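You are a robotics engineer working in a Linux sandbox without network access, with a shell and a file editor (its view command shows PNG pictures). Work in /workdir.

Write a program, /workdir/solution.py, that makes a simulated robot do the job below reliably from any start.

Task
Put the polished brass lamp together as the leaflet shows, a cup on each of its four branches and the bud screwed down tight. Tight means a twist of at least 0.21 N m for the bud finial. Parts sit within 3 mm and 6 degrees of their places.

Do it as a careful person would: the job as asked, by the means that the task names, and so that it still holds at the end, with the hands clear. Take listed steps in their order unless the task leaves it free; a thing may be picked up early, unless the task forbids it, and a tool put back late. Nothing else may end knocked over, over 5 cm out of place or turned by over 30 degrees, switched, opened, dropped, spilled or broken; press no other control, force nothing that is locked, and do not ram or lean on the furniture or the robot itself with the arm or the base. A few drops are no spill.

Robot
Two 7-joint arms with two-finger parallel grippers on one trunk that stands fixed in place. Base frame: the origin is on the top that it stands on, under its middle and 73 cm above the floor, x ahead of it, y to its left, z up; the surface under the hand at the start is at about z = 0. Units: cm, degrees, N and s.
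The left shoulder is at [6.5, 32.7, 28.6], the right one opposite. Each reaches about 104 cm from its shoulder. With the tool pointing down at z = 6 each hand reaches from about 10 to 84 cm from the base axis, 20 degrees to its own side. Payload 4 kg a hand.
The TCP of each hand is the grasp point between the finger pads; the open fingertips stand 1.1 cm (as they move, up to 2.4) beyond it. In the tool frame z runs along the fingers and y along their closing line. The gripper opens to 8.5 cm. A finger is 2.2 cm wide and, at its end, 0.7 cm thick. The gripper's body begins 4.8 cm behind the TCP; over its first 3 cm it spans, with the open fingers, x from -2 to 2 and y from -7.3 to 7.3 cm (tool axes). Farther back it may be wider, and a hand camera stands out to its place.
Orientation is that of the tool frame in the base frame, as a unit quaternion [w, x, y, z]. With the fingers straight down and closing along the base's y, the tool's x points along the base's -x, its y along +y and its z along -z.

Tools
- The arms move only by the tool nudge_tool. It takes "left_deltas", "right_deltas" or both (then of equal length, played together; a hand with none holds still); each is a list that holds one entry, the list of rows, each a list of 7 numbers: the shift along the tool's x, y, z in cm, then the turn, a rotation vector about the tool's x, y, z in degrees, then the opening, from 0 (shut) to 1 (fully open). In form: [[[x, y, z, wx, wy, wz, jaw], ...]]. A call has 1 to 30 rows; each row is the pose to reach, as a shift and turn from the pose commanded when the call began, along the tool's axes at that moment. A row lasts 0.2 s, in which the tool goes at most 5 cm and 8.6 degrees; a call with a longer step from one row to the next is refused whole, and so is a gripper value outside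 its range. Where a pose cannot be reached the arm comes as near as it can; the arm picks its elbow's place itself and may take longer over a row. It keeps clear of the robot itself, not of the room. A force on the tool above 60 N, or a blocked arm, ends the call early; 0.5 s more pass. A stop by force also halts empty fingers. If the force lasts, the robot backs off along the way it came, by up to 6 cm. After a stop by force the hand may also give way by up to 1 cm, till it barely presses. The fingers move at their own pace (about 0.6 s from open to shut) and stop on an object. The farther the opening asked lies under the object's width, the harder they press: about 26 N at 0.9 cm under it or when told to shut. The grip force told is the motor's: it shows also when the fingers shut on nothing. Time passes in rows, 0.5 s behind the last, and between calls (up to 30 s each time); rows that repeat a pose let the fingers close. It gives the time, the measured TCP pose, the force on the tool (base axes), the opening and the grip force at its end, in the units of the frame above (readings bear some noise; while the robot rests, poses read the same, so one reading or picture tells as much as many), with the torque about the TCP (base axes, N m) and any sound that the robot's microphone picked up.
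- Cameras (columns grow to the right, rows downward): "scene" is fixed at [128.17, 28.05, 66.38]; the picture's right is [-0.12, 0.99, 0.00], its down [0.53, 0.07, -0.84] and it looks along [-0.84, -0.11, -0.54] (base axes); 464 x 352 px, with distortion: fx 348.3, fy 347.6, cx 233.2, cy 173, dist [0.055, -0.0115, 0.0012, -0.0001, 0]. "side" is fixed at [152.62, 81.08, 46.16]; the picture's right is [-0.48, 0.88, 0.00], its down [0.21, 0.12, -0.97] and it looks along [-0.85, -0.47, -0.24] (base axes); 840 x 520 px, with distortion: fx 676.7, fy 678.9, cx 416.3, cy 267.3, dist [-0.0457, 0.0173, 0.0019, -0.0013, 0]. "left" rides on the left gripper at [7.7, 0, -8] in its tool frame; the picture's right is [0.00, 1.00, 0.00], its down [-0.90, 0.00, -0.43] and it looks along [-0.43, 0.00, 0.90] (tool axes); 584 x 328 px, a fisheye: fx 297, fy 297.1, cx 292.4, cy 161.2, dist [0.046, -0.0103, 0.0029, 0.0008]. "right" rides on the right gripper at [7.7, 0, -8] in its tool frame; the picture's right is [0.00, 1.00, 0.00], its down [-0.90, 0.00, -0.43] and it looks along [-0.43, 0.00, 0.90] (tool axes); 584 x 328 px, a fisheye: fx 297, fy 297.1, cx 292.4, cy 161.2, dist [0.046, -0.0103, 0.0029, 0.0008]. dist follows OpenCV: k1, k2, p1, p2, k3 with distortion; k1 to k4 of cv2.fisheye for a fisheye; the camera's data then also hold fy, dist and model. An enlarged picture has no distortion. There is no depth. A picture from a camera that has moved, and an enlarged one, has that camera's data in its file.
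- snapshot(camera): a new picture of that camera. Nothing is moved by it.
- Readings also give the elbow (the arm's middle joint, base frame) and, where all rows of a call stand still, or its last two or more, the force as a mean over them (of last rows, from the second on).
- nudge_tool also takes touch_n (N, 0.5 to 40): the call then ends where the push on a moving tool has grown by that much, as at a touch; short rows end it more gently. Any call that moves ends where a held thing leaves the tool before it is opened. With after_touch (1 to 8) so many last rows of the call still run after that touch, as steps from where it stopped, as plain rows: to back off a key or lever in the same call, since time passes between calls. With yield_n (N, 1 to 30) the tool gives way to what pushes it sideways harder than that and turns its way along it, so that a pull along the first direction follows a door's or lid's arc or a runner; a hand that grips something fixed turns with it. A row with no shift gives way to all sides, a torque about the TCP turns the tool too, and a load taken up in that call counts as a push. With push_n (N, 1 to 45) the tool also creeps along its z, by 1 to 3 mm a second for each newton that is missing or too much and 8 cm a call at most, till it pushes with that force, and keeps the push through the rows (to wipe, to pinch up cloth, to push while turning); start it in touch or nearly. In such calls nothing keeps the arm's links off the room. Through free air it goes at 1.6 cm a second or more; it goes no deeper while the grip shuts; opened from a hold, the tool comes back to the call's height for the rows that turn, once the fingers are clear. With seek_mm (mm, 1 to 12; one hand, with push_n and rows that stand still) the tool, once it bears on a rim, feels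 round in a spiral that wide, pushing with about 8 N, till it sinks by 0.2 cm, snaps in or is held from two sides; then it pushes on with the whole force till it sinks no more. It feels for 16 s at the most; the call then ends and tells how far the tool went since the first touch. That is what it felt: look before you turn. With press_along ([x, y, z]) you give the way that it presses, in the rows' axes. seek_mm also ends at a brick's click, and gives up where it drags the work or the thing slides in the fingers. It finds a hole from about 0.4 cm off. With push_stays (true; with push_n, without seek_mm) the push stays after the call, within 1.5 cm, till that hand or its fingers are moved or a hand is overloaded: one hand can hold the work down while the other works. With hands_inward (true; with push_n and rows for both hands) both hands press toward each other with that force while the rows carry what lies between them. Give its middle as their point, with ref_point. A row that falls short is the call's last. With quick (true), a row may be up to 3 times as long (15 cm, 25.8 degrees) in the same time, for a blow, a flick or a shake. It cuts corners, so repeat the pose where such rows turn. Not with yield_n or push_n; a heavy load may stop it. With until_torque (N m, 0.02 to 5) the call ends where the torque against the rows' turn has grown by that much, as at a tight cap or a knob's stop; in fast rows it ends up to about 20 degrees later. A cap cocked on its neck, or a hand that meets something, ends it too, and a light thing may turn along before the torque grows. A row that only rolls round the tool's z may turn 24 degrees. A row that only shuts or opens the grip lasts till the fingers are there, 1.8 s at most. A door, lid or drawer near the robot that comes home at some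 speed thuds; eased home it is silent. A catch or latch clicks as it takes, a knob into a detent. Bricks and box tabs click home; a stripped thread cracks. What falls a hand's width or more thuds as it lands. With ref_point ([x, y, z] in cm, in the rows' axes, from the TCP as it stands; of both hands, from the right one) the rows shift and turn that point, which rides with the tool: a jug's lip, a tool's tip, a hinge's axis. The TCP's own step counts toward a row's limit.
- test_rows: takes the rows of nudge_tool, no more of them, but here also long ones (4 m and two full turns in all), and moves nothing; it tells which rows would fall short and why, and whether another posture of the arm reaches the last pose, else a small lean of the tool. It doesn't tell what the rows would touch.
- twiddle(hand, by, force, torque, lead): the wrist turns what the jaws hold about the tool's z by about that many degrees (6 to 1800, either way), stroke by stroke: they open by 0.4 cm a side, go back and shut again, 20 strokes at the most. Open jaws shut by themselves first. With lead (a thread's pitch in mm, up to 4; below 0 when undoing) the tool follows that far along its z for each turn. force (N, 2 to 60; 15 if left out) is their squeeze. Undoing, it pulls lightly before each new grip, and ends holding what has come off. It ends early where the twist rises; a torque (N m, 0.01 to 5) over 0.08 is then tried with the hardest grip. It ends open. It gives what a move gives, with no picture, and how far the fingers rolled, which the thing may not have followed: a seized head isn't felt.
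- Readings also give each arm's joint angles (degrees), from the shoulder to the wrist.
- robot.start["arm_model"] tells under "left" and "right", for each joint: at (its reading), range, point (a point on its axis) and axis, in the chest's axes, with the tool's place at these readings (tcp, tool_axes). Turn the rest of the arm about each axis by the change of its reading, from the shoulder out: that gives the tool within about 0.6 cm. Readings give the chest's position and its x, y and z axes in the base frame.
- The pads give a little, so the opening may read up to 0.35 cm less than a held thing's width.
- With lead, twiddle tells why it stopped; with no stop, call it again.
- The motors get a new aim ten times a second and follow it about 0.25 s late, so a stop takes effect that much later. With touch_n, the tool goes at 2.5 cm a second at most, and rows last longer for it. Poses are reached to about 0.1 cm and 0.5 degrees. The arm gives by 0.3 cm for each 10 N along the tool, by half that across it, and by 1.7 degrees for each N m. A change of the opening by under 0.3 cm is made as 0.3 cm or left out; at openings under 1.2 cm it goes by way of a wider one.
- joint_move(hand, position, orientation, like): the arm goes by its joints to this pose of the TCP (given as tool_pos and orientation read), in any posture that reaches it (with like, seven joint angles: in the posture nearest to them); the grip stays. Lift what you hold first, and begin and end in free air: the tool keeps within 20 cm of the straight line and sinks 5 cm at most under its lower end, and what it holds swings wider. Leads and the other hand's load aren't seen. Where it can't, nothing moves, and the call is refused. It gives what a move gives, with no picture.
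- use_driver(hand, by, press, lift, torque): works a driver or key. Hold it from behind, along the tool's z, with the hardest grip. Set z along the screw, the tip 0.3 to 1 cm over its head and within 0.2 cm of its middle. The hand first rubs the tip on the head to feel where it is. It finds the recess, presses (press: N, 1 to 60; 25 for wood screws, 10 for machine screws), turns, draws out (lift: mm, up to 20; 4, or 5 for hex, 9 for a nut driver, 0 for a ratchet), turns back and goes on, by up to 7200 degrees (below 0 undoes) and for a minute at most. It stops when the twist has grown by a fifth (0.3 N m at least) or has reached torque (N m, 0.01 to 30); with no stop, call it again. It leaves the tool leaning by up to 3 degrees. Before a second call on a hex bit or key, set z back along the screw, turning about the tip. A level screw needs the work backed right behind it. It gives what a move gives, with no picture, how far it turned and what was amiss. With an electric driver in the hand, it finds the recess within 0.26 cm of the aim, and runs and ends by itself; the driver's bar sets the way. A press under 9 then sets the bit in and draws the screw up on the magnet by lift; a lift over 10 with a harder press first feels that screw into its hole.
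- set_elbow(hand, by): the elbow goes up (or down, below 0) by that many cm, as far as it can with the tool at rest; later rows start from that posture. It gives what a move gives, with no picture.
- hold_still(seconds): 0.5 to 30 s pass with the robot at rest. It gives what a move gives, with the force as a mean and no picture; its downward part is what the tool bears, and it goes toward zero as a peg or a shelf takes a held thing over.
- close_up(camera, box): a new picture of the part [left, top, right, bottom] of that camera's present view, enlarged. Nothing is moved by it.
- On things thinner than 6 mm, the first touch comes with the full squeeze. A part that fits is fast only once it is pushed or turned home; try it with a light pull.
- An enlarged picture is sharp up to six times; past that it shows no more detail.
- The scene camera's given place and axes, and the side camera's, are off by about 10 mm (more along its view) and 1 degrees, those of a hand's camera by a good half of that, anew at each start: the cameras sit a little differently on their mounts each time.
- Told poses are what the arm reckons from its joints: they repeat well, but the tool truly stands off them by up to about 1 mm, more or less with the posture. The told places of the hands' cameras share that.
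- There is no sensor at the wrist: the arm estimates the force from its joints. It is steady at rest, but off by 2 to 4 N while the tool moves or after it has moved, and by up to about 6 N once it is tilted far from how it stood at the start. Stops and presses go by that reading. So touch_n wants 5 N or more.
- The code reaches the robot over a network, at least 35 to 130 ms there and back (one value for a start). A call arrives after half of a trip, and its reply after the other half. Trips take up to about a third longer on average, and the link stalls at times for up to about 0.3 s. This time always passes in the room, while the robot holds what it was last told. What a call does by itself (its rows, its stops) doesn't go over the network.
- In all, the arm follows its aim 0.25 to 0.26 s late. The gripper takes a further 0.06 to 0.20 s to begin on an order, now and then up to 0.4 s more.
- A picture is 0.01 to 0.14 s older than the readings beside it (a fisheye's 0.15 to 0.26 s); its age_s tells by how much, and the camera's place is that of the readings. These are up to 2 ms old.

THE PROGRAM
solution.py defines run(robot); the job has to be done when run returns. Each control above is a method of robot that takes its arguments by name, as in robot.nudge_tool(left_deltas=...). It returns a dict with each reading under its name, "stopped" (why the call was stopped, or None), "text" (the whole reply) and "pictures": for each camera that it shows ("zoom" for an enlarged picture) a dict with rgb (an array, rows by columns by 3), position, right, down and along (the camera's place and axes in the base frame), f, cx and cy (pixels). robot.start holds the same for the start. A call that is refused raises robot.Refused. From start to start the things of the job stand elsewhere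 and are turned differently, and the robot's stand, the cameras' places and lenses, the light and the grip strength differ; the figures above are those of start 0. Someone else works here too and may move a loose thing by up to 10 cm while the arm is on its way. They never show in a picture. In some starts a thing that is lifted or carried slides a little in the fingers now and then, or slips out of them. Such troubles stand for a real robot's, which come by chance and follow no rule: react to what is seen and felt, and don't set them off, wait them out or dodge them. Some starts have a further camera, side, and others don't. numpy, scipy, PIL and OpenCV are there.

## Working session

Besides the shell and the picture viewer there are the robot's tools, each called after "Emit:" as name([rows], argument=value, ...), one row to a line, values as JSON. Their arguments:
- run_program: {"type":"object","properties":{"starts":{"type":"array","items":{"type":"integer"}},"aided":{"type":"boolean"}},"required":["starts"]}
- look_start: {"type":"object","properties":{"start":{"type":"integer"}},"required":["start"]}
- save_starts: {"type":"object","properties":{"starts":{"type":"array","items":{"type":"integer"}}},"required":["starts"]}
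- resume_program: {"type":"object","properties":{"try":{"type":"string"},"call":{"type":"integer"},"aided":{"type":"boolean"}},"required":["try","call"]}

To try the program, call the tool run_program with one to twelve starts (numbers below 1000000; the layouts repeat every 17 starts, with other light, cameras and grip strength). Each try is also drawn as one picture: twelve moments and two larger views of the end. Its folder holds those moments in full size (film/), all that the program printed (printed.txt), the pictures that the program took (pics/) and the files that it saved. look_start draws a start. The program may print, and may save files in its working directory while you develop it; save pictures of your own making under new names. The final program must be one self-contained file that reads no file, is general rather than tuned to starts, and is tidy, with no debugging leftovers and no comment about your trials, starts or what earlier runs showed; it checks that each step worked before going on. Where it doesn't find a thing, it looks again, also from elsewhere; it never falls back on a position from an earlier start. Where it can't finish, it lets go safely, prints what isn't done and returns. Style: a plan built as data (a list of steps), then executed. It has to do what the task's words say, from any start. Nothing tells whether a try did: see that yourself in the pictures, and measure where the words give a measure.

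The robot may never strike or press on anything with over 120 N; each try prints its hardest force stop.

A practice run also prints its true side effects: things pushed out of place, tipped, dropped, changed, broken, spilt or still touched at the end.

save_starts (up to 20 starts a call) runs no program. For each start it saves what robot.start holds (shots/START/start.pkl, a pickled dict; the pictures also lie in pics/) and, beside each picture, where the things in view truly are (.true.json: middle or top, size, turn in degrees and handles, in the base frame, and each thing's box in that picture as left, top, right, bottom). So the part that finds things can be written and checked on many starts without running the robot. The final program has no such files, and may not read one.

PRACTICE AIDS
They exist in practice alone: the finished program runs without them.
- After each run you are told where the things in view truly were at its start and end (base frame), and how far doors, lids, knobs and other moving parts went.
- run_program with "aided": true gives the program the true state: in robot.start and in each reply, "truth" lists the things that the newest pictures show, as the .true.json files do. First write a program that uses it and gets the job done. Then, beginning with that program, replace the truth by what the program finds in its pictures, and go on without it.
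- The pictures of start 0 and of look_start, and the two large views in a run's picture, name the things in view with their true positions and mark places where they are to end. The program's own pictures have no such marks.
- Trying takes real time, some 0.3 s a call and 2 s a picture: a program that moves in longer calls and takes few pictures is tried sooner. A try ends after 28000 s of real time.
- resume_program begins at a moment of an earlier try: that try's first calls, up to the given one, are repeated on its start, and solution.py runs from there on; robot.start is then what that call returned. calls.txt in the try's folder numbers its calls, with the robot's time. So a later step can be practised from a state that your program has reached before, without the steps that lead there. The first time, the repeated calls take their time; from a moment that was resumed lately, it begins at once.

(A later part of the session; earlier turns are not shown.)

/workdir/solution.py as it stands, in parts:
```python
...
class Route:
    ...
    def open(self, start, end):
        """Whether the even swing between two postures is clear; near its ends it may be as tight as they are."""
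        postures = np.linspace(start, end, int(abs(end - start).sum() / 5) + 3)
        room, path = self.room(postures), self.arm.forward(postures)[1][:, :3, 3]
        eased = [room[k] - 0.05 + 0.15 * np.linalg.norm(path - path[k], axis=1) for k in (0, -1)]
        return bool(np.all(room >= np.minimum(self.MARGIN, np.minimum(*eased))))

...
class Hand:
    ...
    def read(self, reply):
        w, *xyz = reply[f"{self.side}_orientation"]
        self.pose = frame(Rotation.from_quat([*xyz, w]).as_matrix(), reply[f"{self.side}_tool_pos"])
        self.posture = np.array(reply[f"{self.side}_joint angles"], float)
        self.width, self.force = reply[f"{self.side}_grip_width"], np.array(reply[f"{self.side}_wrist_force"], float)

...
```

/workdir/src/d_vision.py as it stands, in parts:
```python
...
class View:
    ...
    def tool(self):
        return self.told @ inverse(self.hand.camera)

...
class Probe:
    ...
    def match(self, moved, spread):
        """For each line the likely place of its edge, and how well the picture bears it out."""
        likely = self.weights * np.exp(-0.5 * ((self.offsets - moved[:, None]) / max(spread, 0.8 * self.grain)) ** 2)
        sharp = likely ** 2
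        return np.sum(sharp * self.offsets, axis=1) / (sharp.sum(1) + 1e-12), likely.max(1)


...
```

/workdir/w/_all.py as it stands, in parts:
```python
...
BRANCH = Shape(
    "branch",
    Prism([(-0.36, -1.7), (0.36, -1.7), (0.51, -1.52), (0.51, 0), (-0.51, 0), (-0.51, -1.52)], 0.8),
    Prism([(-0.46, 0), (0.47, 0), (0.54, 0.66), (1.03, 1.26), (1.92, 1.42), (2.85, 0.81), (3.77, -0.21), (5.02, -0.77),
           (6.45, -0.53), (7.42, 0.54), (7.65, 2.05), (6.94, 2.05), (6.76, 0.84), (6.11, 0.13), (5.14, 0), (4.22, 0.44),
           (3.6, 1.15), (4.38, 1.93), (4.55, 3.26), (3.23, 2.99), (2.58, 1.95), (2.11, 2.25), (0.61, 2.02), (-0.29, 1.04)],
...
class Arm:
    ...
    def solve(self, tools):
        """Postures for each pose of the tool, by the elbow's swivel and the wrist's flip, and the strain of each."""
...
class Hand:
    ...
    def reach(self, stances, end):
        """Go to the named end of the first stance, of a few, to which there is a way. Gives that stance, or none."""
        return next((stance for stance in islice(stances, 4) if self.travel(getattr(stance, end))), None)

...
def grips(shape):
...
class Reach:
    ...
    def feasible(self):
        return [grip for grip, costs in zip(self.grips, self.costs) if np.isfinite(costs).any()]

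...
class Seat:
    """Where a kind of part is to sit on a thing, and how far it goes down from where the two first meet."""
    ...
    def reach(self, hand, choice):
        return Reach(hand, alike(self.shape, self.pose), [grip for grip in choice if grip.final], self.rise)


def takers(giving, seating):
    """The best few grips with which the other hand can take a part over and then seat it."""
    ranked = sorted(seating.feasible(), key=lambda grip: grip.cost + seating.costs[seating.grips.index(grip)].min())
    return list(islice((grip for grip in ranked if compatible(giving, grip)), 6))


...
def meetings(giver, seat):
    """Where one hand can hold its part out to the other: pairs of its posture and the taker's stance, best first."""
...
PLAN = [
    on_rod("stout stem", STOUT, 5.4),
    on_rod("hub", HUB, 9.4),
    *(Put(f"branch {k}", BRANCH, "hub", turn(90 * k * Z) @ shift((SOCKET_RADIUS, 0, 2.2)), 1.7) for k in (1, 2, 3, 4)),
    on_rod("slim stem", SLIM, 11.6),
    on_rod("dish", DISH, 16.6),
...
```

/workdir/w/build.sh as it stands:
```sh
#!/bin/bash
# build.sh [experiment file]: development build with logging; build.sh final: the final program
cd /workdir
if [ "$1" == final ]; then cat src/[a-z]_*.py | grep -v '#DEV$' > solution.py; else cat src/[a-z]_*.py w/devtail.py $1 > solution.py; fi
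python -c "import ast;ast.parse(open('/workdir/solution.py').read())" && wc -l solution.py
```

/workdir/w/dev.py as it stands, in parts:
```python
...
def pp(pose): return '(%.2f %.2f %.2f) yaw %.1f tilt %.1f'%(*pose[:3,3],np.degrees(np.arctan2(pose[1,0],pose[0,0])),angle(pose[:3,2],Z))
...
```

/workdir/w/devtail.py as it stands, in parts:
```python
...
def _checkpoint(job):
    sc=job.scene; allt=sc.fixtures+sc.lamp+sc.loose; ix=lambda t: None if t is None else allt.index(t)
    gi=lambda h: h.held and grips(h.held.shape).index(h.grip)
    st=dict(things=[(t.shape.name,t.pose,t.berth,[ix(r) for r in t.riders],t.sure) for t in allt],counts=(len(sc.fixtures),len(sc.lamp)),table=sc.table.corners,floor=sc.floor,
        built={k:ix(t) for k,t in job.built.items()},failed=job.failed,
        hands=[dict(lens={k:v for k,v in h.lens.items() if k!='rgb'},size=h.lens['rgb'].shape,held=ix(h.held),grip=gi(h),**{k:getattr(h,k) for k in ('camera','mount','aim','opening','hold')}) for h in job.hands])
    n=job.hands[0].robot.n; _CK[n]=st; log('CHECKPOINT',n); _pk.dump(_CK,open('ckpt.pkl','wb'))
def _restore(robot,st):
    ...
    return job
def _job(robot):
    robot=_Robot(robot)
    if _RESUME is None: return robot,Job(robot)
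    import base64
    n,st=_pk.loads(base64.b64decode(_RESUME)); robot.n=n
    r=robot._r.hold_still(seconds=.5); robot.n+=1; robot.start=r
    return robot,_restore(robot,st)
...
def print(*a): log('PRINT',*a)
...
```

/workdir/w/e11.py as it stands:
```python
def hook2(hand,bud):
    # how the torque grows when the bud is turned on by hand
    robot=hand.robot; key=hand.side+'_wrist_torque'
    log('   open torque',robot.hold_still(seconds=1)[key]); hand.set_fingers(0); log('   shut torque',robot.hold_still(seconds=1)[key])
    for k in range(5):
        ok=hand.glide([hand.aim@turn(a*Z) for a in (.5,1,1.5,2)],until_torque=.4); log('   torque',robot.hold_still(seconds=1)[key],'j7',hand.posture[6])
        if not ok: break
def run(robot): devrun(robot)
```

Emit:
run_program(starts=[20,25])

```text
start 20: the program crashed; ended at 1 s after 1 calls; force stops 0; side effects: none; picture: runs/016_start20/film.png
truly, at the start (base frame, cm): lamp foot middle [31.8, 14.2, 10.1], turned -89.0 degrees; stout lamp stem middle [38.2, 37.3, 2.8], turned -111.0 degrees; branch hub middle [43.1, 28.5, 1.9], turned 50.0 degrees; slim lamp stem middle [57.0, 17.8, 3.3], turned 82.0 degrees; crown dish middle [53.6, 45.5, 2.0], turned 138.0 degrees; lamp branch middle [9.8, -20.5, 2.1], turned -143.0 degrees; lamp branch middle [17.0, -22.5, 1.2], turned 7.0 degrees; lamp branch middle [14.1, 4.0, 0.7], turned -38.0 degrees; lamp branch middle [30.2, -10.3, 1.2], turned 25.0 degrees; wick cup middle [54.1, 31.5, 2.2], turned 45.0 degrees; wick cup middle [61.4, 38.7, 2.2], turned -108.0 degrees; wick cup middle [58.7, 25.2, 2.2], turned -172.0 degrees; wick cup middle [65.4, 31.5, 2.2], turned 45.0 degrees; bud finial middle [46.3, 35.7, 3.4], turned 45.0 degrees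; lamp parts board middle [52.7, 32.2, 0.4], turned 45.0 degrees; brass lamp leaflet middle [33.5, 55.7, 13.3], turned 46.0 degrees
truly, at the end (base frame, cm): lamp foot middle [31.8, 14.2, 10.1], turned -89.0 degrees; stout lamp stem middle [38.2, 37.3, 2.8], turned -111.0 degrees; branch hub middle [43.1, 28.5, 1.9], turned 50.0 degrees; slim lamp stem middle [57.0, 17.8, 3.3], turned 82.0 degrees; crown dish middle [53.6, 45.5, 2.0], turned 138.0 degrees; lamp branch middle [9.8, -20.5, 2.1], turned -143.0 degrees; lamp branch middle [17.0, -22.5, 1.2], turned 7.0 degrees; lamp branch middle [14.1, 4.0, 0.7], turned -38.0 degrees; lamp branch middle [30.2, -10.3, 1.2], turned 25.0 degrees; wick cup middle [54.1, 31.5, 2.2], turned 45.0 degrees; wick cup middle [61.4, 38.7, 2.2], turned -108.0 degrees; wick cup middle [58.7, 25.2, 2.2], turned -172.0 degrees; wick cup middle [65.4, 31.5, 2.2], turned 45.0 degrees; bud finial middle [46.3, 35.7, 3.4], turned 45.0 degrees; brass lamp leaflet middle [33.5, 55.7, 13.3], turned 46.0 degrees; branch board middle [19.5, -11.6, 1.3], turned -45.0 degrees
(p.pose[:3,2],Z)),p.sure) for p in job.scene.loose])
                                       ~~~~~~~~~~^^
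  File "solution.py", line 1933, in survey
    find_loose(self.hands, KIT, get_bearings(self.hands))
                                ~~~~~~~~~~~~^^^^^^^^^^^^
  File "solution.py", line 1329, in get_bearings
    hand.slide(shift(max(36 - hand.pose[2, 3], 0) * Z) @ hand.aim, 4)
    ~~~~~~~~~~^^^^^^^^^^^^^^^^^^^^^^^^^^^^^^^^^^^^^^^^^^^^^^^^^^^^^^^
  File "solution.py", line 881, in slide
    return self.glide(between(self.aim, goal, step, 3 * step), **options)
           ~~~~~~~~~~^^^^^^^^^^^^^^^^^^^^^^^^^^^^^^^^^^^^^^^^^^^^^^^^^^^^
  File "solution.py", line 875, in glide
    reply = self.note(self.robot.nudge_tool(**{f"{self.side}_deltas": [deltas]}, **options), rows[-1])
                      ~~~~~~~~~~~~~~~~~~~~~^^^^^^^^^^^^^^^^^^^^^^^^^^^^^^^^^^^^^^^^^^^^^^^^
  File "solution.py", line 2062, in g
    log('   #%d %.0fs/%.0f'%(s.n,r['clock'],_tm.time()-_T0),name[:5],side[0],extra,o or '','->',r[side+'_tool_pos'],'F',r[side+'_wrist_force'],'w',r[side+'_grip_width'],rest.replace('the commanded pose now lies on the row\'s line, as far along as the tool got','').replace('the force on the tool changed by as much as was asked','TOUCH')[:500])
    ~~~^^^^^^^^^^^^^^^^^^^^^^^^^^^^^^^^^^^^^^^^^^^^^^^^^^^^^^^^^^^^^^^^^^^^^^^^^^^^^^^^^^^^^^^^^^^^^^^^^^^^^^^^^^^^^^^^^^^^^^^^^^^^^^^^^^^^^^^^^^^^^^^^^^^^^^^^^^^^^^^^^^^^^^^^^^^^^^^^^^^^^^^^^^^^^^^^^^^^^^^^^^^^^^^^^^^^^^^^^^^^^^^^^^^^^^^^^^^^^^^^^^^^^^^^^^^^^^^^^^^^^^^^^^^^^^^^^^^^^^^^^^^^^^^^^^^^^^^^^^^^^^^^^^^^^^^^^^^^^^^^^^^^^^^^^^^^^^^^^
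  File "solution.py", line 2038, in log
    def log(*a): print(*a,file=_F)
                 ~~~~~^^^^^^^^^^^^
TypeError: print() got an unexpected keyword argument 'file'

During handling of the above exception, another exception occurred:

Traceback (most recent call last):
  File "solution.py", line 2121, in run
    def run(robot): devrun(robot)
                    ~~~~~~^^^^^^^
  File "solution.py", line 2110, in devrun
    log(traceback.format_exc()[-1500:])
    ~~~^^^^^^^^^^^^^^^^^^^^^^^^^^^^^^^^
  File "solution.py", line 2038, in log
    def log(*a): print(*a,file=_F)
                 ~~~~~^^^^^^^^^^^^
TypeError: print() got an unexpected keyword argument 'file'

start 25: the program crashed; ended at 1 s after 1 calls; force stops 0; side effects: none; picture: runs/016_start25/film.png
truly, at the start (base frame, cm): lamp foot middle [32.9, -19.7, 10.1], turned 113.0 degrees; stout lamp stem middle [40.0, -36.0, 2.8], turned -90.0 degrees; branch hub middle [31.0, -36.0, 1.9], turned -90.0 degrees; slim lamp stem middle [23.6, -37.3, 3.3], turned 34.0 degrees; crown dish middle [42.0, -53.6, 2.0], turned 49.0 degrees; lamp branch middle [15.6, 22.3, 1.2], turned 25.0 degrees; lamp branch middle [32.2, 16.8, 2.1], turned -65.0 degrees; lamp branch middle [16.3, 9.5, 1.5], turned 70.0 degrees; lamp branch middle [20.8, 1.3, 3.3], turned 172.0 degrees; wick cup middle [29.4, -43.3, 2.2], turned -87.0 degrees; wick cup middle [29.4, -56.7, 2.2], turned 22.0 degrees; wick cup middle [19.0, -50.0, 2.2], turned 39.0 degrees; wick cup middle [13.7, -34.2, 1.7], turned -113.0 degrees; bud finial middle [43.3, -40.6, 2.0], turned 67.0 degrees; brass lamp leaflet middle [60.2, -49.7, 13.3], turned -92.0 degrees; lamp parts board middle [30.5, -45.0, 0.4], turned -90.0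 degrees
truly, at the end (base frame, cm): lamp foot middle [32.9, -19.7, 10.1], turned 113.0 degrees; stout lamp stem middle [40.0, -36.0, 2.8], turned -90.0 degrees; branch hub middle [31.0, -36.0, 1.9], turned -90.0 degrees; slim lamp stem middle [23.6, -37.3, 3.3], turned 34.0 degrees; crown dish middle [42.0, -53.6, 2.0], turned 49.0 degrees; lamp branch middle [15.6, 22.3, 1.2], turned 25.0 degrees; lamp branch middle [32.2, 16.8, 2.1], turned -65.0 degrees; lamp branch middle [16.3, 9.5, 1.5], turned 70.0 degrees; lamp branch middle [20.8, 1.3, 3.3], turned 172.0 degrees; wick cup middle [29.4, -43.3, 2.2], turned -87.0 degrees; wick cup middle [29.4, -56.7, 2.2], turned 22.0 degrees; wick cup middle [19.0, -50.0, 2.2], turned 39.0 degrees; wick cup middle [13.7, -34.2, 1.7], turned -113.0 degrees; bud finial middle [43.3, -40.6, 2.0], turned 67.0 degrees; brass lamp leaflet middle [60.2, -49.7, 13.3], turned -92.0 degrees; lamp parts board middle [30.5, -45.0, 0.4], turned -90.0 degrees
(p.pose[:3,2],Z)),p.sure) for p in job.scene.loose])
                                       ~~~~~~~~~~^^
  File "solution.py", line 1933, in survey
    find_loose(self.hands, KIT, get_bearings(self.hands))
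                                ~~~~~~~~~~~~^^^^^^^^^^^^
  File "solution.py", line 1329, in get_bearings
    hand.slide(shift(max(36 - hand.pose[2, 3], 0) * Z) @ hand.aim, 4)
    ~~~~~~~~~~^^^^^^^^^^^^^^^^^^^^^^^^^^^^^^^^^^^^^^^^^^^^^^^^^^^^^^^
  File "solution.py", line 881, in slide
    return self.glide(between(self.aim, goal, step, 3 * step), **options)
           ~~~~~~~~~~^^^^^^^^^^^^^^^^^^^^^^^^^^^^^^^^^^^^^^^^^^^^^^^^^^^^
  File "solution.py", line 875, in glide
    reply = self.note(self.robot.nudge_tool(**{f"{self.side}_deltas": [deltas]}, **options), rows[-1])
                      ~~~~~~~~~~~~~~~~~~~~~^^^^^^^^^^^^^^^^^^^^^^^^^^^^^^^^^^^^^^^^^^^^^^^^
  File "solution.py", line 2062, in g
    log('   #%d %.0fs/%.0f'%(s.n,r['clock'],_tm.time()-_T0),name[:5],side[0],extra,o or '','->',r[side+'_tool_pos'],'F',r[side+'_wrist_force'],'w',r[side+'_grip_width'],rest.replace('the commanded pose now lies on the row\'s line, as far along as the tool got','').replace('the force on the tool changed by as much as was asked','TOUCH')[:500])
    ~~~^^^^^^^^^^^^^^^^^^^^^^^^^^^^^^^^^^^^^^^^^^^^^^^^^^^^^^^^^^^^^^^^^^^^^^^^^^^^^^^^^^^^^^^^^^^^^^^^^^^^^^^^^^^^^^^^^^^^^^^^^^^^^^^^^^^^^^^^^^^^^^^^^^^^^^^^^^^^^^^^^^^^^^^^^^^^^^^^^^^^^^^^^^^^^^^^^^^^^^^^^^^^^^^^^^^^^^^^^^^^^^^^^^^^^^^^^^^^^^^^^^^^^^^^^^^^^^^^^^^^^^^^^^^^^^^^^^^^^^^^^^^^^^^^^^^^^^^^^^^^^^^^^^^^^^^^^^^^^^^^^^^^^^^^^^^^^^^^^
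  File "solution.py", line 2038, in log
    def log(*a): print(*a,file=_F)
                 ~~~~~^^^^^^^^^^^^
TypeError: print() got an unexpected keyword argument 'file'

During handling of the above exception, another exception occurred:

Traceback (most recent call last):
  File "solution.py", line 2121, in run
    def run(robot): devrun(robot)
                    ~~~~~~^^^^^^^
  File "solution.py", line 2110, in devrun
    log(traceback.format_exc()[-1500:])
    ~~~^^^^^^^^^^^^^^^^^^^^^^^^^^^^^^^^
  File "solution.py", line 2038, in log
    def log(*a): print(*a,file=_F)
                 ~~~~~^^^^^^^^^^^^
TypeError: print() got an unexpected keyword argument 'file'
```

```bash
cd /workdir; sed -i "s/^def log(\*a): print(\*a,file=_F)/def log(*a): _F.write(' '.join(map(str,a))+'\\\\n')/" w/devtail.py; grep -n '^def log' w/devtail.py
cat > w/smoke.py <<'EOF'
# runs solution.py against a kinematic mock with blank pictures: catches errors in the first calls and undefined names
import pickle, runpy, numpy as np, os, sys, ast, builtins, symtable
os.makedirs('/tmp/smoke',exist_ok=True); os.chdir('/tmp/smoke'); src=open('/workdir/solution.py').read()
G=runpy.run_path('/workdir/solution.py')
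def walk(t):
    for s in t.get_symbols():
        if s.is_global() and s.is_referenced() and s.get_name() not in G and not hasattr(builtins,s.get_name()): print('UNDEFINED',s.get_name(),'in',t.get_name())
    for c in t.get_children(): walk(c)
walk(symtable.symtable(src,'s','exec'))
class R:
    class Refused(Exception): pass
    start=pickle.load(open('/workdir/shots/0/start.pkl','rb'))
    def __getattr__(s,name):
        def f(**k):
            p=s.start['pictures']['left']
            return dict(s.start,stopped=None,text='',pictures={'zoom':p})
        return f
G['run'](R())
if os.path.exists('trace.txt'): os.system('tail -7 trace.txt | cut -c1-150')
EOF
w/build.sh w/e11.py; OMP_NUM_THREADS=1 python w/smoke.py 2>&1 | tail -12
```

```text
5:def log(*a): _F.write(' '.join(map(str,a))+'\n')
2121 solution.py
  File "/workdir/solution.py", line 1336, in get_bearings
    raise Trouble("the foot, the leaflet and the boards were not all found")
<run_path>.Trouble: the foot, the leaflet and the boards were not all found

   #99 0s/6 joint l q [119, -41, 76, 96, 40, 94, 136] dq 169  -> [42.44, 33.97, 32.34] F [0.0, 0.0, 0.0] w 8.53 
   #100 0s/6 joint r q [21, 27, -22, 82, 10, 73, 137] dq 88  -> [45.58, -5.81, 26.07] F [0.0, 0.0, 0.0] w 8.53 
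real 6.170573711395264 cpu 7.002486888
UNDEFINED k in top
UNDEFINED side in top
UNDEFINED segment in top
UNDEFINED s in top
```

Emit:
run_program(starts=[20,25])

```text
start 20: the program ran to its end; ended at 352 s after 204 calls; force stops 0; side effects: none; picture: runs/017_start20/film.png
truly, at the start (base frame, cm): lamp foot middle [31.8, 14.2, 10.1], turned -89.0 degrees; stout lamp stem middle [38.2, 37.3, 2.8], turned -111.0 degrees; branch hub middle [43.1, 28.5, 1.9], turned 50.0 degrees; slim lamp stem middle [57.0, 17.8, 3.3], turned 82.0 degrees; crown dish middle [53.6, 45.5, 2.0], turned 138.0 degrees; lamp branch middle [9.8, -20.5, 2.1], turned -143.0 degrees; lamp branch middle [17.0, -22.5, 1.2], turned 7.0 degrees; lamp branch middle [14.1, 4.0, 0.7], turned -38.0 degrees; lamp branch middle [30.2, -10.3, 1.2], turned 25.0 degrees; wick cup middle [54.1, 31.5, 2.2], turned 45.0 degrees; wick cup middle [61.4, 38.7, 2.2], turned -108.0 degrees; wick cup middle [58.7, 25.2, 2.2], turned -172.0 degrees; wick cup middle [65.4, 31.5, 2.2], turned 45.0 degrees; bud finial middle [46.3, 35.7, 3.4], turned 45.0 degrees; lamp parts board middle [52.7, 32.2, 0.4], turned 45.0 degrees; brass lamp leaflet middle [33.5, 55.7, 13.3], turned 46.0 degrees
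truly, at the end (base frame, cm): lamp foot middle [32.1, 14.6, 10.1], turned -88.0 degrees; stout lamp stem middle [32.1, 14.7, 7.4], turned -125.0 degrees; branch hub middle [32.1, 14.7, 10.5], turned 59.0 degrees; slim lamp stem middle [57.0, 17.8, 3.3], turned 82.0 degrees; crown dish middle [53.6, 45.5, 2.0], turned 138.0 degrees; lamp branch middle [48.0, 0.0, 1.9], turned -60.0 degrees; lamp branch middle [17.0, -22.5, 1.2], turned 7.0 degrees; lamp branch middle [14.1, 4.0, 0.7], turned -38.0 degrees; lamp branch middle [30.2, -10.3, 1.2], turned 25.0 degrees; wick cup middle [54.1, 31.5, 2.2], turned 45.0 degrees; wick cup middle [61.4, 38.7, 2.2], turned -108.0 degrees; wick cup middle [58.7, 25.2, 2.2], turned -172.0 degrees; wick cup middle [65.4, 31.5, 2.2], turned 45.0 degrees; bud finial middle [46.3, 35.7, 3.4], turned 45.0 degrees; brass lamp leaflet middle [33.5, 55.7, 13.3], turned 46.0 degrees

start 25: the program ran to its end; ended at 1277 s after 858 calls; force stops 0; side effects: none; picture: runs/017_start25/film.png
truly, at the start (base frame, cm): lamp foot middle [32.9, -19.7, 10.1], turned 113.0 degrees; stout lamp stem middle [40.0, -36.0, 2.8], turned -90.0 degrees; branch hub middle [31.0, -36.0, 1.9], turned -90.0 degrees; slim lamp stem middle [23.6, -37.3, 3.3], turned 34.0 degrees; crown dish middle [42.0, -53.6, 2.0], turned 49.0 degrees; lamp branch middle [15.6, 22.3, 1.2], turned 25.0 degrees; lamp branch middle [32.2, 16.8, 2.1], turned -65.0 degrees; lamp branch middle [16.3, 9.5, 1.5], turned 70.0 degrees; lamp branch middle [20.8, 1.3, 3.3], turned 172.0 degrees; wick cup middle [29.4, -43.3, 2.2], turned -87.0 degrees; wick cup middle [29.4, -56.7, 2.2], turned 22.0 degrees; wick cup middle [19.0, -50.0, 2.2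], turned 39.0 degrees; wick cup middle [13.7, -34.2, 1.7], turned -113.0 degrees; bud finial middle [43.3, -40.6, 2.0], turned 67.0 degrees; brass lamp leaflet middle [60.2, -49.7, 13.3], turned -92.0 degrees; lamp parts board middle [30.5, -45.0, 0.4], turned -90.0 degrees
truly, at the end (base frame, cm): lamp foot middle [35.4, -18.3, 10.1], turned 112.0 degrees; stout lamp stem middle [35.5, -18.3, 7.4], turned -69.0 degrees; branch hub middle [35.4, -18.3, 10.5], turned -167.0 degrees; slim lamp stem middle [23.6, -37.3, 3.3], turned 34.0 degrees; crown dish middle [42.0, -53.6, 2.0], turned 49.0 degrees; lamp branch middle [29.8, -19.6, 12.3], turned -167.0 degrees; lamp branch middle [41.0, -17.1, 12.3], turned 13.0 degrees; lamp branch middle [47.9, 3.0, 1.9], turned -30.0 degrees; lamp branch middle [34.2, -12.7, 12.3], turned 103.0 degrees; wick cup middle [29.4, -43.3, 2.2], turned -87.0 degrees; wick cup middle [29.4, -56.7, 2.2], turned 22.0 degrees; wick cup middle [19.0, -50.0, 2.2], turned 39.0 degrees; wick cup middle [13.7, -34.2, 1.7], turned -113.0 degrees; bud finial middle [43.3, -40.6, 2.0], turned 67.0 degrees
```

```bash
cd /workdir; cat > w/tr.sh <<'EOF'
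#!/bin/bash
# tr.sh run: the outline of a trace
grep -aE '^(STEP|TROUBLE|ALL|real|   take|   seated|      (short|pushed|twiddle|lamp|crown)|Trace|[A-Za-z<_>.]*(Error|Trouble)|PRINT Giv)|REFUSED' /workdir/runs/$1/trace.txt | sed -E 's/ z\[[^]]*\] x\[[^]]*\]//; s/ tool \[.*//; s/ +/ /g' | cut -c1-${2:-110} | tr '\n' '|' | sed 's/|STEP/\nSTEP/g'; echo
EOF
chmod +x w/tr.sh; w/tr.sh 017_start20; w/tr.sh 017_start25; sed -n '/STEP branch 1/,$p' runs/017_start20/trace.txt | cut -c1-200 | head -40 | tail -28
```

```text
STEP stout stem| take left (38.13 37.42 0.80) lean 50 w 4.25 cost 1.8| short 0.03| seated [-0.04 0.04 -0.01 0.07 0.03 0. ]
STEP hub| take left (43.05 28.48 0.80) lean 40 w 5.8 cost 3.3| short 10.18| pushed 9.48| pushed 6.51| pushed -0.43|TROUBLE the hub did not go home| short 8.73| pushed 0.02| seated [ 0.03 -0.03 -0.04 0.13 0.15 0. ]
STEP branch 1| take left (12.93 -18.19 2.57) lean 20 w 0.7 cost 9.8|TROUBLE there is no place for the branch|TROUBLE there is no place for the branch|TROUBLE there is no place for the branch|TROUBLE there is no place for the branch|TROUBLE there is no place for the branch|TROUBLE there is no place for the branch|TROUBLE there is no place for the branch|TROUBLE there is no place for the branch|TROUBLE there is no place for the branch|TROUBLE there is no place for the branch|TROUBLE there is no place for the branch|TROUBLE there is no place for the branch|TROUBLE there is no place for the branch|Traceback (most recent call last):|<run_path>.Trouble: too many attempts|real 599.7580170631409 cpu 33.634125778|
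STEP stout stem| take right (40.03 -35.93 0.80) lean 50 w 4.25 cost 1.7| short -0.05| seated [ 0.01 0.04 -0.02 0.03 -0.09 0. ]
STEP hub| take right (31.01 -35.98 0.80) lean 40 w 5.8 cost 3.4| short 10.64| short 10.73| short -0.07| seated [-0.06 -0.11 -0.04 -0.21 0.34 -0. ]
STEP branch 1| take right (30.64 20.36 2.55) lean 20 w 0.7 cost 2.5| short 0.06| seated [ 0.11 0.06 0.05 0.42 0.59 -0.71]
STEP branch 2| take right (24.66 0.73 2.51) lean 20 w 0.7 cost 2.3| short -0.14| seated [ 0.01 0.02 0.02 -0.14 0.34 -0.32]
STEP branch 3| take right (11.81 21.46 0.79) lean 75 w 1.02 cost 11.5|TROUBLE the hub is not where it was| lamp support 0.39 (35.30 -18.33 0.01)| crown [ 0.01 0.04 0. 0. -0. -2.04] support 0.40 v 79|TROUBLE the hub is not where it was| lamp support 0.44 (35.39 -18.25 0.01)| crown [ 0.05 0.06 0. 0. -0. -1.07] support 0.37 v 88|TROUBLE the hub is not where it was| lamp support 0.43 (35.43 -18.24 0.02)| crown [ 0.07 0.08 0. 0. -0. -0.54] support 0.40 v 97| short 1.58| short 1.58| short 0.48| pushed -0.23| seated [ 0.06 -0.02 -0.01 0.01 0.94 0.21]
STEP branch 4| take right (14.25 6.15 1.23) lean 90 w 5.18 cost 11.6| #440 joint_move REFUSED it found no way there; nothing moved {'hand': '', 'position': [36.4, -22.8, 28.2], 'o|TROUBLE the hub is not where it was| lamp support 0.41 (35.41 -18.27 0.02)| crown [ 0.05 0.07 0. 0. -0. -0.14] support 0.40 v 120|TROUBLE the hub is not where it was| lamp support 0.40 (35.44 -18.25 0.03)| crown [ 0.06 0.03 0. 0. -0. -0.21] support 0.39 v 129|TROUBLE the hub is not where it was| lamp support 0.41 (35.44 -18.25 0.03)| crown [ 0.08 0.03 0. 0. -0. -0.04] support 0.40 v 138|TROUBLE the hub is not where it was| lamp support 0.41 (35.42 -18.26 0.04)| crown [ 0.05 0.07 0. 0. -0. -0.11] support 0.40 v 147|TROUBLE the hub is not where it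 was| lamp support 0.41 (35.43 -18.29 0.04)| crown [ 0.05 0.05 0. 0. -0. -0.15] support 0.40 v 156|TROUBLE the hub is not where it was| lamp support 0.40 (35.42 -18.26 0.01)| crown [ 0.08 0.07 0. -0. 0. 1.26] support 0.36 v 165|TROUBLE the hub is not where it was| lamp support 0.41 (35.44 -18.28 0.01)| crown [ 0.07 0.03 0. 0. -0. -0.12] support 0.39 v 174|TROUBLE the hub is not where it was| lamp support 0.41 (35.44 -18.26 0.02)| crown [ 0.07 0.04 0. 0. 0. -0.25] support 0.40 v 183|TROUBLE the hub is not where it was| lamp support 0.41 (35.45 -18.25 0.02)| crown [ 0.06 0.02 0. -0. -0. 0.05] support 0.41 v 192|TROUBLE the hub is not where it was| lamp support 0.41 (35.43 -18.27 0.03)| crown [ 0.04 0.04 0. 0. 0. -0. ] support 0.38 v 201|TROUBLE the hub is not where it was| lamp support 0.41 (35.42 -18.24 0.04)| crown [ 0.07 0.05 0. 0. 0. -0.09] support 0.40 v 210|TROUBLE the hub is not where it was|Traceback (most recent call last):|<run_path>.Trouble: too many attempts|real 2808.2629714012146 cpu 79.267216082|
   #191 324s/546 nudge l [-0.27, -0.01, -6.99, 0.0, 0.0, 0.0, 0.0]  -> [10.02, -20.36, 11.28] F [1.4, 0.0, -0.3] w 0.8 
      measure branch [-0.08 -0.03 -0.04 -0.    1.41 -0.15] support 0.54 [ 12.91 -18.17   9.65] v 51
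CHECKPOINT 193
PRINT branch 1: there is no place for the branch
TROUBLE there is no place for the branch
CHECKPOINT 193
PRINT branch 1: there is no place for the branch
TROUBLE there is no place for the branch
CHECKPOINT 193
PRINT branch 1: there is no place for the branch
TROUBLE there is no place for the branch
CHECKPOINT 193
PRINT branch 1: there is no place for the branch
TROUBLE there is no place for the branch
CHECKPOINT 193
PRINT branch 1: there is no place for the branch
TROUBLE there is no place for the branch
CHECKPOINT 193
PRINT branch 1: there is no place for the branch
TROUBLE there is no place for the branch
CHECKPOINT 193
PRINT branch 1: there is no place for the branch
TROUBLE there is no place for the branch
CHECKPOINT 193
PRINT branch 1: there is no place for the branch
TROUBLE there is no place for the branch
CHECKPOINT 193
PRINT branch 1: there is no place for the branch
```

```bash
cd /workdir; sed -n '/STEP hub/,/STEP branch 1/p' runs/017_start20/trace.txt | cut -c1-190 | sed -n '12,48p' | grep -v CHECK; echo; sed -n '/STEP branch 3/,/TROUBLE/p' runs/017_start25/trace.txt | cut -c1-170 | grep -v CHECK | tail -34
```

```text
   #135 245s/375 nudge l [-4.5, -0.0, -5.36, 0.0, 0.0, 0.0, 0.0]  -> [43.56, 29.12, 10.56] F [1.8, 1.0, -5.8] w 5.79 
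      measure hub [-0.1   0.02  0.13  0.24 -0.15 -0.25] support 0.47 [43.   28.41  7.78] v 34
   #138 248s/381 joint l q [-6, 18, 0, 96, -29, 77, -35] dq 0  -> [44.72, 22.14, 28.84] F [0.6, 0.8, -5.2] w 5.79 
   #139 250s/383 joint l q [1, 15, 0, 112, -35, 78, -45] dq 0  -> [32.27, 14.89, 26.56] F [0.6, 1.4, -4.5] w 5.79 
      locate foot [-0.03  0.03  0.    0.02 -0.   -0.21] support 0.54 brass 0.84 [31.83 14.28  0.  ] v 35
      locate foot [-0.03 -0.04 -0.    0.    0.    0.  ] support 0.55 brass 0.24 [31.8  14.24  0.  ] v 36
      measure hub [-0.04 -0.02  0.03 -0.08 -0.17  0.03] support 0.56 [31.85 14.13 23.73] v 37
   #144 252s/390 nudge l [1.1, -0.02, 1.3, 0.13, 0.17, 0.03, 0.0]  -> [32.25, 14.94, 24.8] F [0.5, 0.6, -1.9] w 5.79 
      locate foot [ 0.02  0.01 -0.   -0.01  0.    0.  ] support 0.52 brass 0.11 [31.82 14.25 -0.  ] v 38
      measure hub [ 0.03 -0.01 -0.    0.03  0.06 -0.02] support 0.56 [31.81 14.2  21.98] v 39
   #148 254s/395 nudge l [0.69, 0.02, 0.84, -0.03, -0.06, 0.02, 0.0]  -> [32.27, 14.91, 23.74] F [1.5, 0.9, -3.0] w 5.79 
   #149 254s/397 nudge l [0.03, 0.01, -0.03, 0.0, 0.0, 0.0, 0.0]  -> [32.39, 15.02, 23.76] F [1.9, 2.5, -3.5] w 5.79 
   #150 255s/398 nudge l [-0.09, -0.04, 0.07, 0.0, 0.0, 0.0, 0.0]  -> [32.25, 14.89, 23.77] F [1.9, 1.7, -3.6] w 5.79 
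   #151 258s/405 nudge l [5.99, -0.02, 7.08, -0.0, 0.0, -0.0, 0.0] {'touch_n': 6} -> [32.25, 14.88, 22.42] F [1.0, 0.0, -2.3] w 5.79 stopped in row 12 (left hand): TOUCH; 
      short 10.18
   #152 261s/412 nudge l [6.45, -0.04, 7.64, -0.07, -0.08, -0.05, 0.0] {'touch_n': 12} -> [32.24, 14.91, 21.71] F [-2.1, -1.1, -4.1] w 5.79 stopped in row 12 (left hand): TOUCH; 
      pushed 9.48
      measure hub [ 0.02  0.02  0.    0.04 -0.31 -0.  ] support 0.56 [31.78 14.12 18.89] v 40
   #155 266s/425 nudge l [6.0, 0.02, 7.05, 0.0, 1.78, -0.42, 0.0] {'touch_n': 12} -> [32.28, 14.95, 18.75] F [-1.5, -0.6, -5.0] w 5.79 stopped in row 16 (left hand): TOUCH; 
      pushed 6.51
      measure hub [-0.12  0.    0.23 -0.01  2.24  0.04] support 0.38 [31.8  14.04 15.77] v 41
   #158 274s/448 nudge l [4.55, -0.04, 5.15, 1.01, -0.39, -0.54, 0.0] {'touch_n': 20} -> [32.55, 15.26, 12.2] F [-2.2, -0.9, 5.2] w 5.79 
   #159 275s/452 nudge l [0.36, -0.16, 0.67, -1.3, -1.24, 1.11, 0.0] {'touch_n': 20} -> [32.52, 15.28, 11.9] F [1.4, 1.9, 18.7] w 5.79 
      pushed -0.43
   #160 282s/466 nudge l [-9.86, 0.35, -10.93, 0.0, 0.0, 0.0, 0.0]  -> [32.27, 15.12, 25.85] F [0.4, 0.9, -4.2] w 5.79 
PRINT hub: the hub did not go home
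TROUBLE the hub did not go home
   #161 283s/468 joint l q [-1, 16, -1, 112, -36, 79, -44] dq 1  -> [32.38, 15.17, 26.6] F [1.3, 1.5, -4.5] w 5.79 
      locate foot [ 0.26  0.44 -0.    0.01 -0.01 -0.24] support 0.54 brass 0.82 [32.08 14.69  0.  ] v 42
      locate foot [-0.01 -0.02 -0.   -0.01 -0.01 -0.  ] support 0.53 brass 0.22 [32.07 14.67 -0.  ] v 43
      measure hub [-0.14  0.02 -0.44  0.59  0.06 -0.52] support 0.58 [31.91 14.39 24.07] v 44
   #166 285s/475 nudge l [1.63, -0.02, 1.39, -0.65, -0.06, 0.45, 0.0]  -> [32.58, 15.45, 24.49] F [0.9, -0.8, -2.4] w 5.79 
      locate foot [-0.01 -0.01 -0.   -0.   -0.   -0.  ] support 0.55 brass 0.09 [32.05 14.66 -0.  ] v 45
      measure hub [ 0.01 -0.01 -0.02  0.01  0.01  0.02] support 0.60 [32.11 14.65 22.03] v 46
   #170 287s/480 nudge l [0.71, -0.02, 0.85, -0.02, -0.01, -0.02, 0.0]  -> [32.52, 15.41, 23.36] F [2.5, 1.7, -1.4] w 5.79 

   #237 360s/623 joint r q [85, 36, 1, 98, -2, 34, -147] dq 1  -> [11.07, 20.61, 10.72] F [-0.3, -0.5, 0.3] w 2.56 
      locate branch [ 0.07 -0.02  0.18  0.19  0.08  0.43] support 0.63 brass 0.95 [11.95 21.32  0.79] v 64
   #240 362s/627 nudge r [0.21, -0.03, 4.51, 0.4, -0.19, -0.19, 0.3]  -> [11.29, 21.39, 6.26] F [-0.5, -0.1, 2.3] w 2.56 
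      locate branch [ 0.02 -0.01 -0.01  0.05 -0.09  0.26] support 0.54 brass 0.95 [11.97 21.34  0.73] v 65
   #243 364s/630 nudge r [0.0, -0.0, 1.02, 0.27, -0.05, 0.02, 0.3]  -> [11.3, 21.59, 5.26] F [-0.1, 0.3, -0.1] w 2.56 
   #244 367s/633 nudge r [0.0, 0.0, 2.5, 0.0, 0.0, 0.0, 0.3] {'touch_n': 8} -> [11.34, 22.11, 2.82] F [0.3, -1.7, -0.1] w 2.56 
   #245 368s/635 nudge r [0.0, 0.0, 0.0, 0.0, 0.0, 0.0, 0.0]  -> [11.32, 22.12, 2.82] F [0.3, -0.2, -0.3] w 1.05 
   #246 370s/639 nudge r [-1.36, -0.78, -6.82, 0.0, 0.0, 0.0, 0.0]  -> [11.3, 22.16, 9.93] F [-0.8, -2.1, -2.3] w 1.05 
      measure branch [ 0.03 -0.09 -0.11 -0.34  0.08  0.32] support 0.58 [12.01 21.31  7.84] v 66
   #249 382s/662 joint r q [26, 39, -1, 110, 75, -63, -30] dq 1  -> [44.03, 16.04, 26.03] F [-2.5, -1.4, -0.1] w 1.05 
      measure branch [-0.08  0.1   0.15  0.07  0.31 -0.04] support 0.53 [44.05 18.27 26.86] v 67
   #252 384s/666 nudge r [0.08, -0.1, -0.15, -0.07, -0.31, 0.04, 0.0]  -> [43.86, 15.9, 26.11] F [-2.2, -1.8, -0.6] w 1.05 
   #253 386s/668 nudge l [0.0, 0.0, 0.0, 0.0, 0.0, 0.0, 0.27]  -> [24.04, 53.97, 45.98] F [0.9, 0.1, -0.2] w 2.31 
   #254 392s/677 joint l q [7, 1, -22, 95, 5, 76, 152] dq 22  -> [38.88, 18.14, 37.05] F [0.2, 1.4, 0.4] w 2.31 
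      locate branch [ 0.1  -0.01 -0.   -0.02  0.26  0.28] support 0.54 brass 0.76 [43.79 18.13 26.94] v 68
   #257 394s/682 nudge l [0.12, -0.01, 4.5, -0.07, -0.26, -0.27, 0.27]  -> [39.54, 18.11, 32.57] F [-1.1, -0.4, 2.6] w 2.31 
      locate branch [ 0.02  0.   -0.07 -0.03 -0.44 -0.06] support 0.51 brass 0.78 [43.77 18.13 26.87] v 69
   #260 396s/686 nudge l [-0.01, -0.0, 1.04, -0.02, 0.44, 0.06, 0.27]  -> [39.7, 18.11, 31.53] F [-0.9, -0.1, 3.1] w 2.31 
   #261 398s/689 nudge l [-0.0, -0.0, 2.5, 0.0, 0.0, 0.0, 0.27] {'touch_n': 8} -> [40.14, 18.1, 29.14] F [-0.6, 0.0, 2.3] w 2.31 
   #262 400s/692 nudge l [0.0, 0.0, 0.0, 0.0, 0.0, 0.0, 0.0]  -> [40.14, 18.1, 29.14] F [-0.4, -0.2, 2.2] w 0.8 
   #263 401s/695 nudge r [0.0, 0.0, 0.0, 0.0, 0.0, 0.0, 0.3]  -> [43.87, 15.9, 26.14] F [-3.8, -2.0, 0.8] w 2.65 
   #264 403s/698 nudge r [-0.0, -0.0, -8.0, 0.0, 0.0, 0.0, 0.3]  -> [43.87, 8.15, 28.27] F [-2.7, -2.9, 1.8] w 2.65 
   #265 406s/704 joint r q [-1, 24, -1, 107, 62, -26, -10] dq 1  -> [71.79, -21.02, 32.19] F [-2.1, -5.4, -1.3] w 2.65 
   #266 409s/709 joint r q [-17, 15, 0, 99, 43, 16, 8] dq 1  -> [65.67, -56.88, 38.63] F [1.2, -3.1, -2.6] w 2.65 
   #267 414s/719 joint r q [-48, -4, 2, 82, 0, 102, 49] dq 1  -> [23.96, -54.03, 45.99] F [-0.3, -0.5, 0.5] w 2.65 
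      measure branch [-0.04 -0.   -0.07 -0.03 -1.19  0.1 ] support 0.54 [43.82 18.08 26.99] v 70
   #270 418s/730 joint l q [73, 39, 0, 57, 9, 83, 92] dq 1  -> [27.59, -21.26, 27.58] F [0.4, 0.7, 1.0] w 0.8 
      locate foot [-0.01  0.05  0.   -0.    0.    0.07] support 0.55 brass 0.95 [ 32.92 -19.66  -0.  ] v 71
      locate hub [-0.06 -0.06  0.    0.07 -0.03 -0.12] support 0.57 brass 0.93 [ 32.89 -19.76   9.41] v 72
      measure branch [ 0.03 -0.04  0.03 -0.11  1.06 -0.13] support 0.43 [ 31.09 -20.39  25.29] v 73
   #275 422s/739 nudge l [1.64, 0.24, 10.12, 0.12, -1.06, 0.17, 0.0]  -> [27.54, -21.14, 17.27] F [-2.1, 0.1, 2.2] w 0.8 
      locate hub [0. 0. 0. 0. 0. 0.] support 0.00 brass 0.78 [ 32.89 -19.76   9.41] v 74
PRINT branch 3: the hub is not where it was
TROUBLE the hub is not where it was
```

```bash
cd /workdir; grep -a -A4 -m1 'TROUBLE' runs/017_start25/trace.txt | cut -c1-150 | tail -3
cat >> w/dev.py <<'EOF'
def offline(run,call):
    # the job at a checkpoint, with the arms where the trace last had them
    import re
    g=globals(); src=open('/workdir/w/devtail.py').read(); exec(src[src.index('_SH='):src.index('def _job')],g)
    st=pickle.load(open(f'runs/{run}/ckpt.pkl','rb'))[call]; rb=types.SimpleNamespace(start=pickle.load(open('shots/0/start.pkl','rb')),Refused=KeyError,n=0)
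    job=_restore(rb,st)
    for h,d in zip(job.hands,st['hands']):
        q=[l for l in open(f'runs/{run}/trace.txt') if re.match(r'   #\d+ \S+ joint '+h.side[0],l) and int(l.split()[0][1:])<=call][-1]
        q=np.array(eval(re.search(r'q (\[.*?\])',q).group(1)),float); o,s=h.arm.solve(h.aim[None]); h.posture=d.get('posture',o[0][abs(o[0]-q).sum(1).argmin()]); h.pose=h.aim; h.width=h.grip.width if h.held else h.opening
    return job
EOF
sed -i "s/for k in ('camera','mount','aim','opening','hold')}) for h in job.hands/for k in ('camera','mount','aim','opening','hold','posture')}) for h in job.hands/" w/devtail.py
cat > w/t26.py <<'EOF'
exec(open('/workdir/w/dev.py').read())
job=offline('017_start20',193); L,R=job.hands; step=PLAN[2]; giver=L; seat=Seat(step.shape, job.built[step.on], step.at, step.depth)
taker, scene = giver.other, giver.scene; print(pp(seat.pose),pp(giver.grip.tool),giver.grip.opening)
seating = seat.reach(taker, grips(seat.shape)); choice = takers(giver.grip, seating); print(len(seating.feasible()),[(pp(g.tool),g.cost) for g in choice])
t=time.time(); M=list(meetings(giver,seat)); print(len(M),time.time()-t)
s=seat.reach(L,grips(BRANCH)); print('left',len(s.feasible()),sorted({round(float(np.degrees(np.arctan2(-g.tool[0,2],-g.tool[2,2])))) for g in s.feasible()}))
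print('right',sorted({round(float(np.degrees(np.arctan2(-g.tool[0,2],-g.tool[2,2])))) for g in seating.feasible()}))
EOF
OMP_NUM_THREADS=1 python w/t26.py 2>&1 | tail
```

```text
   #278 426s/750 joint l q [13, 19, 1, 76, 5, 84, 69] dq 1  -> [50.83, 26.45, 34.71] F [-0.7, -1.9, -0.1] w 0.8 
   #279 430s/757 joint l q [-48, -4, 2, 82, 0, 102, 50] dq 2  -> [23.95, 54.03, 46.0] F [0.4, -2.0, -0.2] w 0.8 
   #280 433s/764 joint r q [5, -26, 0, 102, 1, 86, -5] dq 0  -> [27.42, -31.63, 44.54] F [0.3, -2.1, -1.8] w 2.65 
(30.43 15.56 11.60) yaw 149.6 tilt 0.0 (2.97 0.00 2.77) yaw 180.0 tilt 160.0 1.4
160 []
0 0.37423133850097656
left 136 [-20, 0, 10]
right [-20, 0, 10, 20]
```

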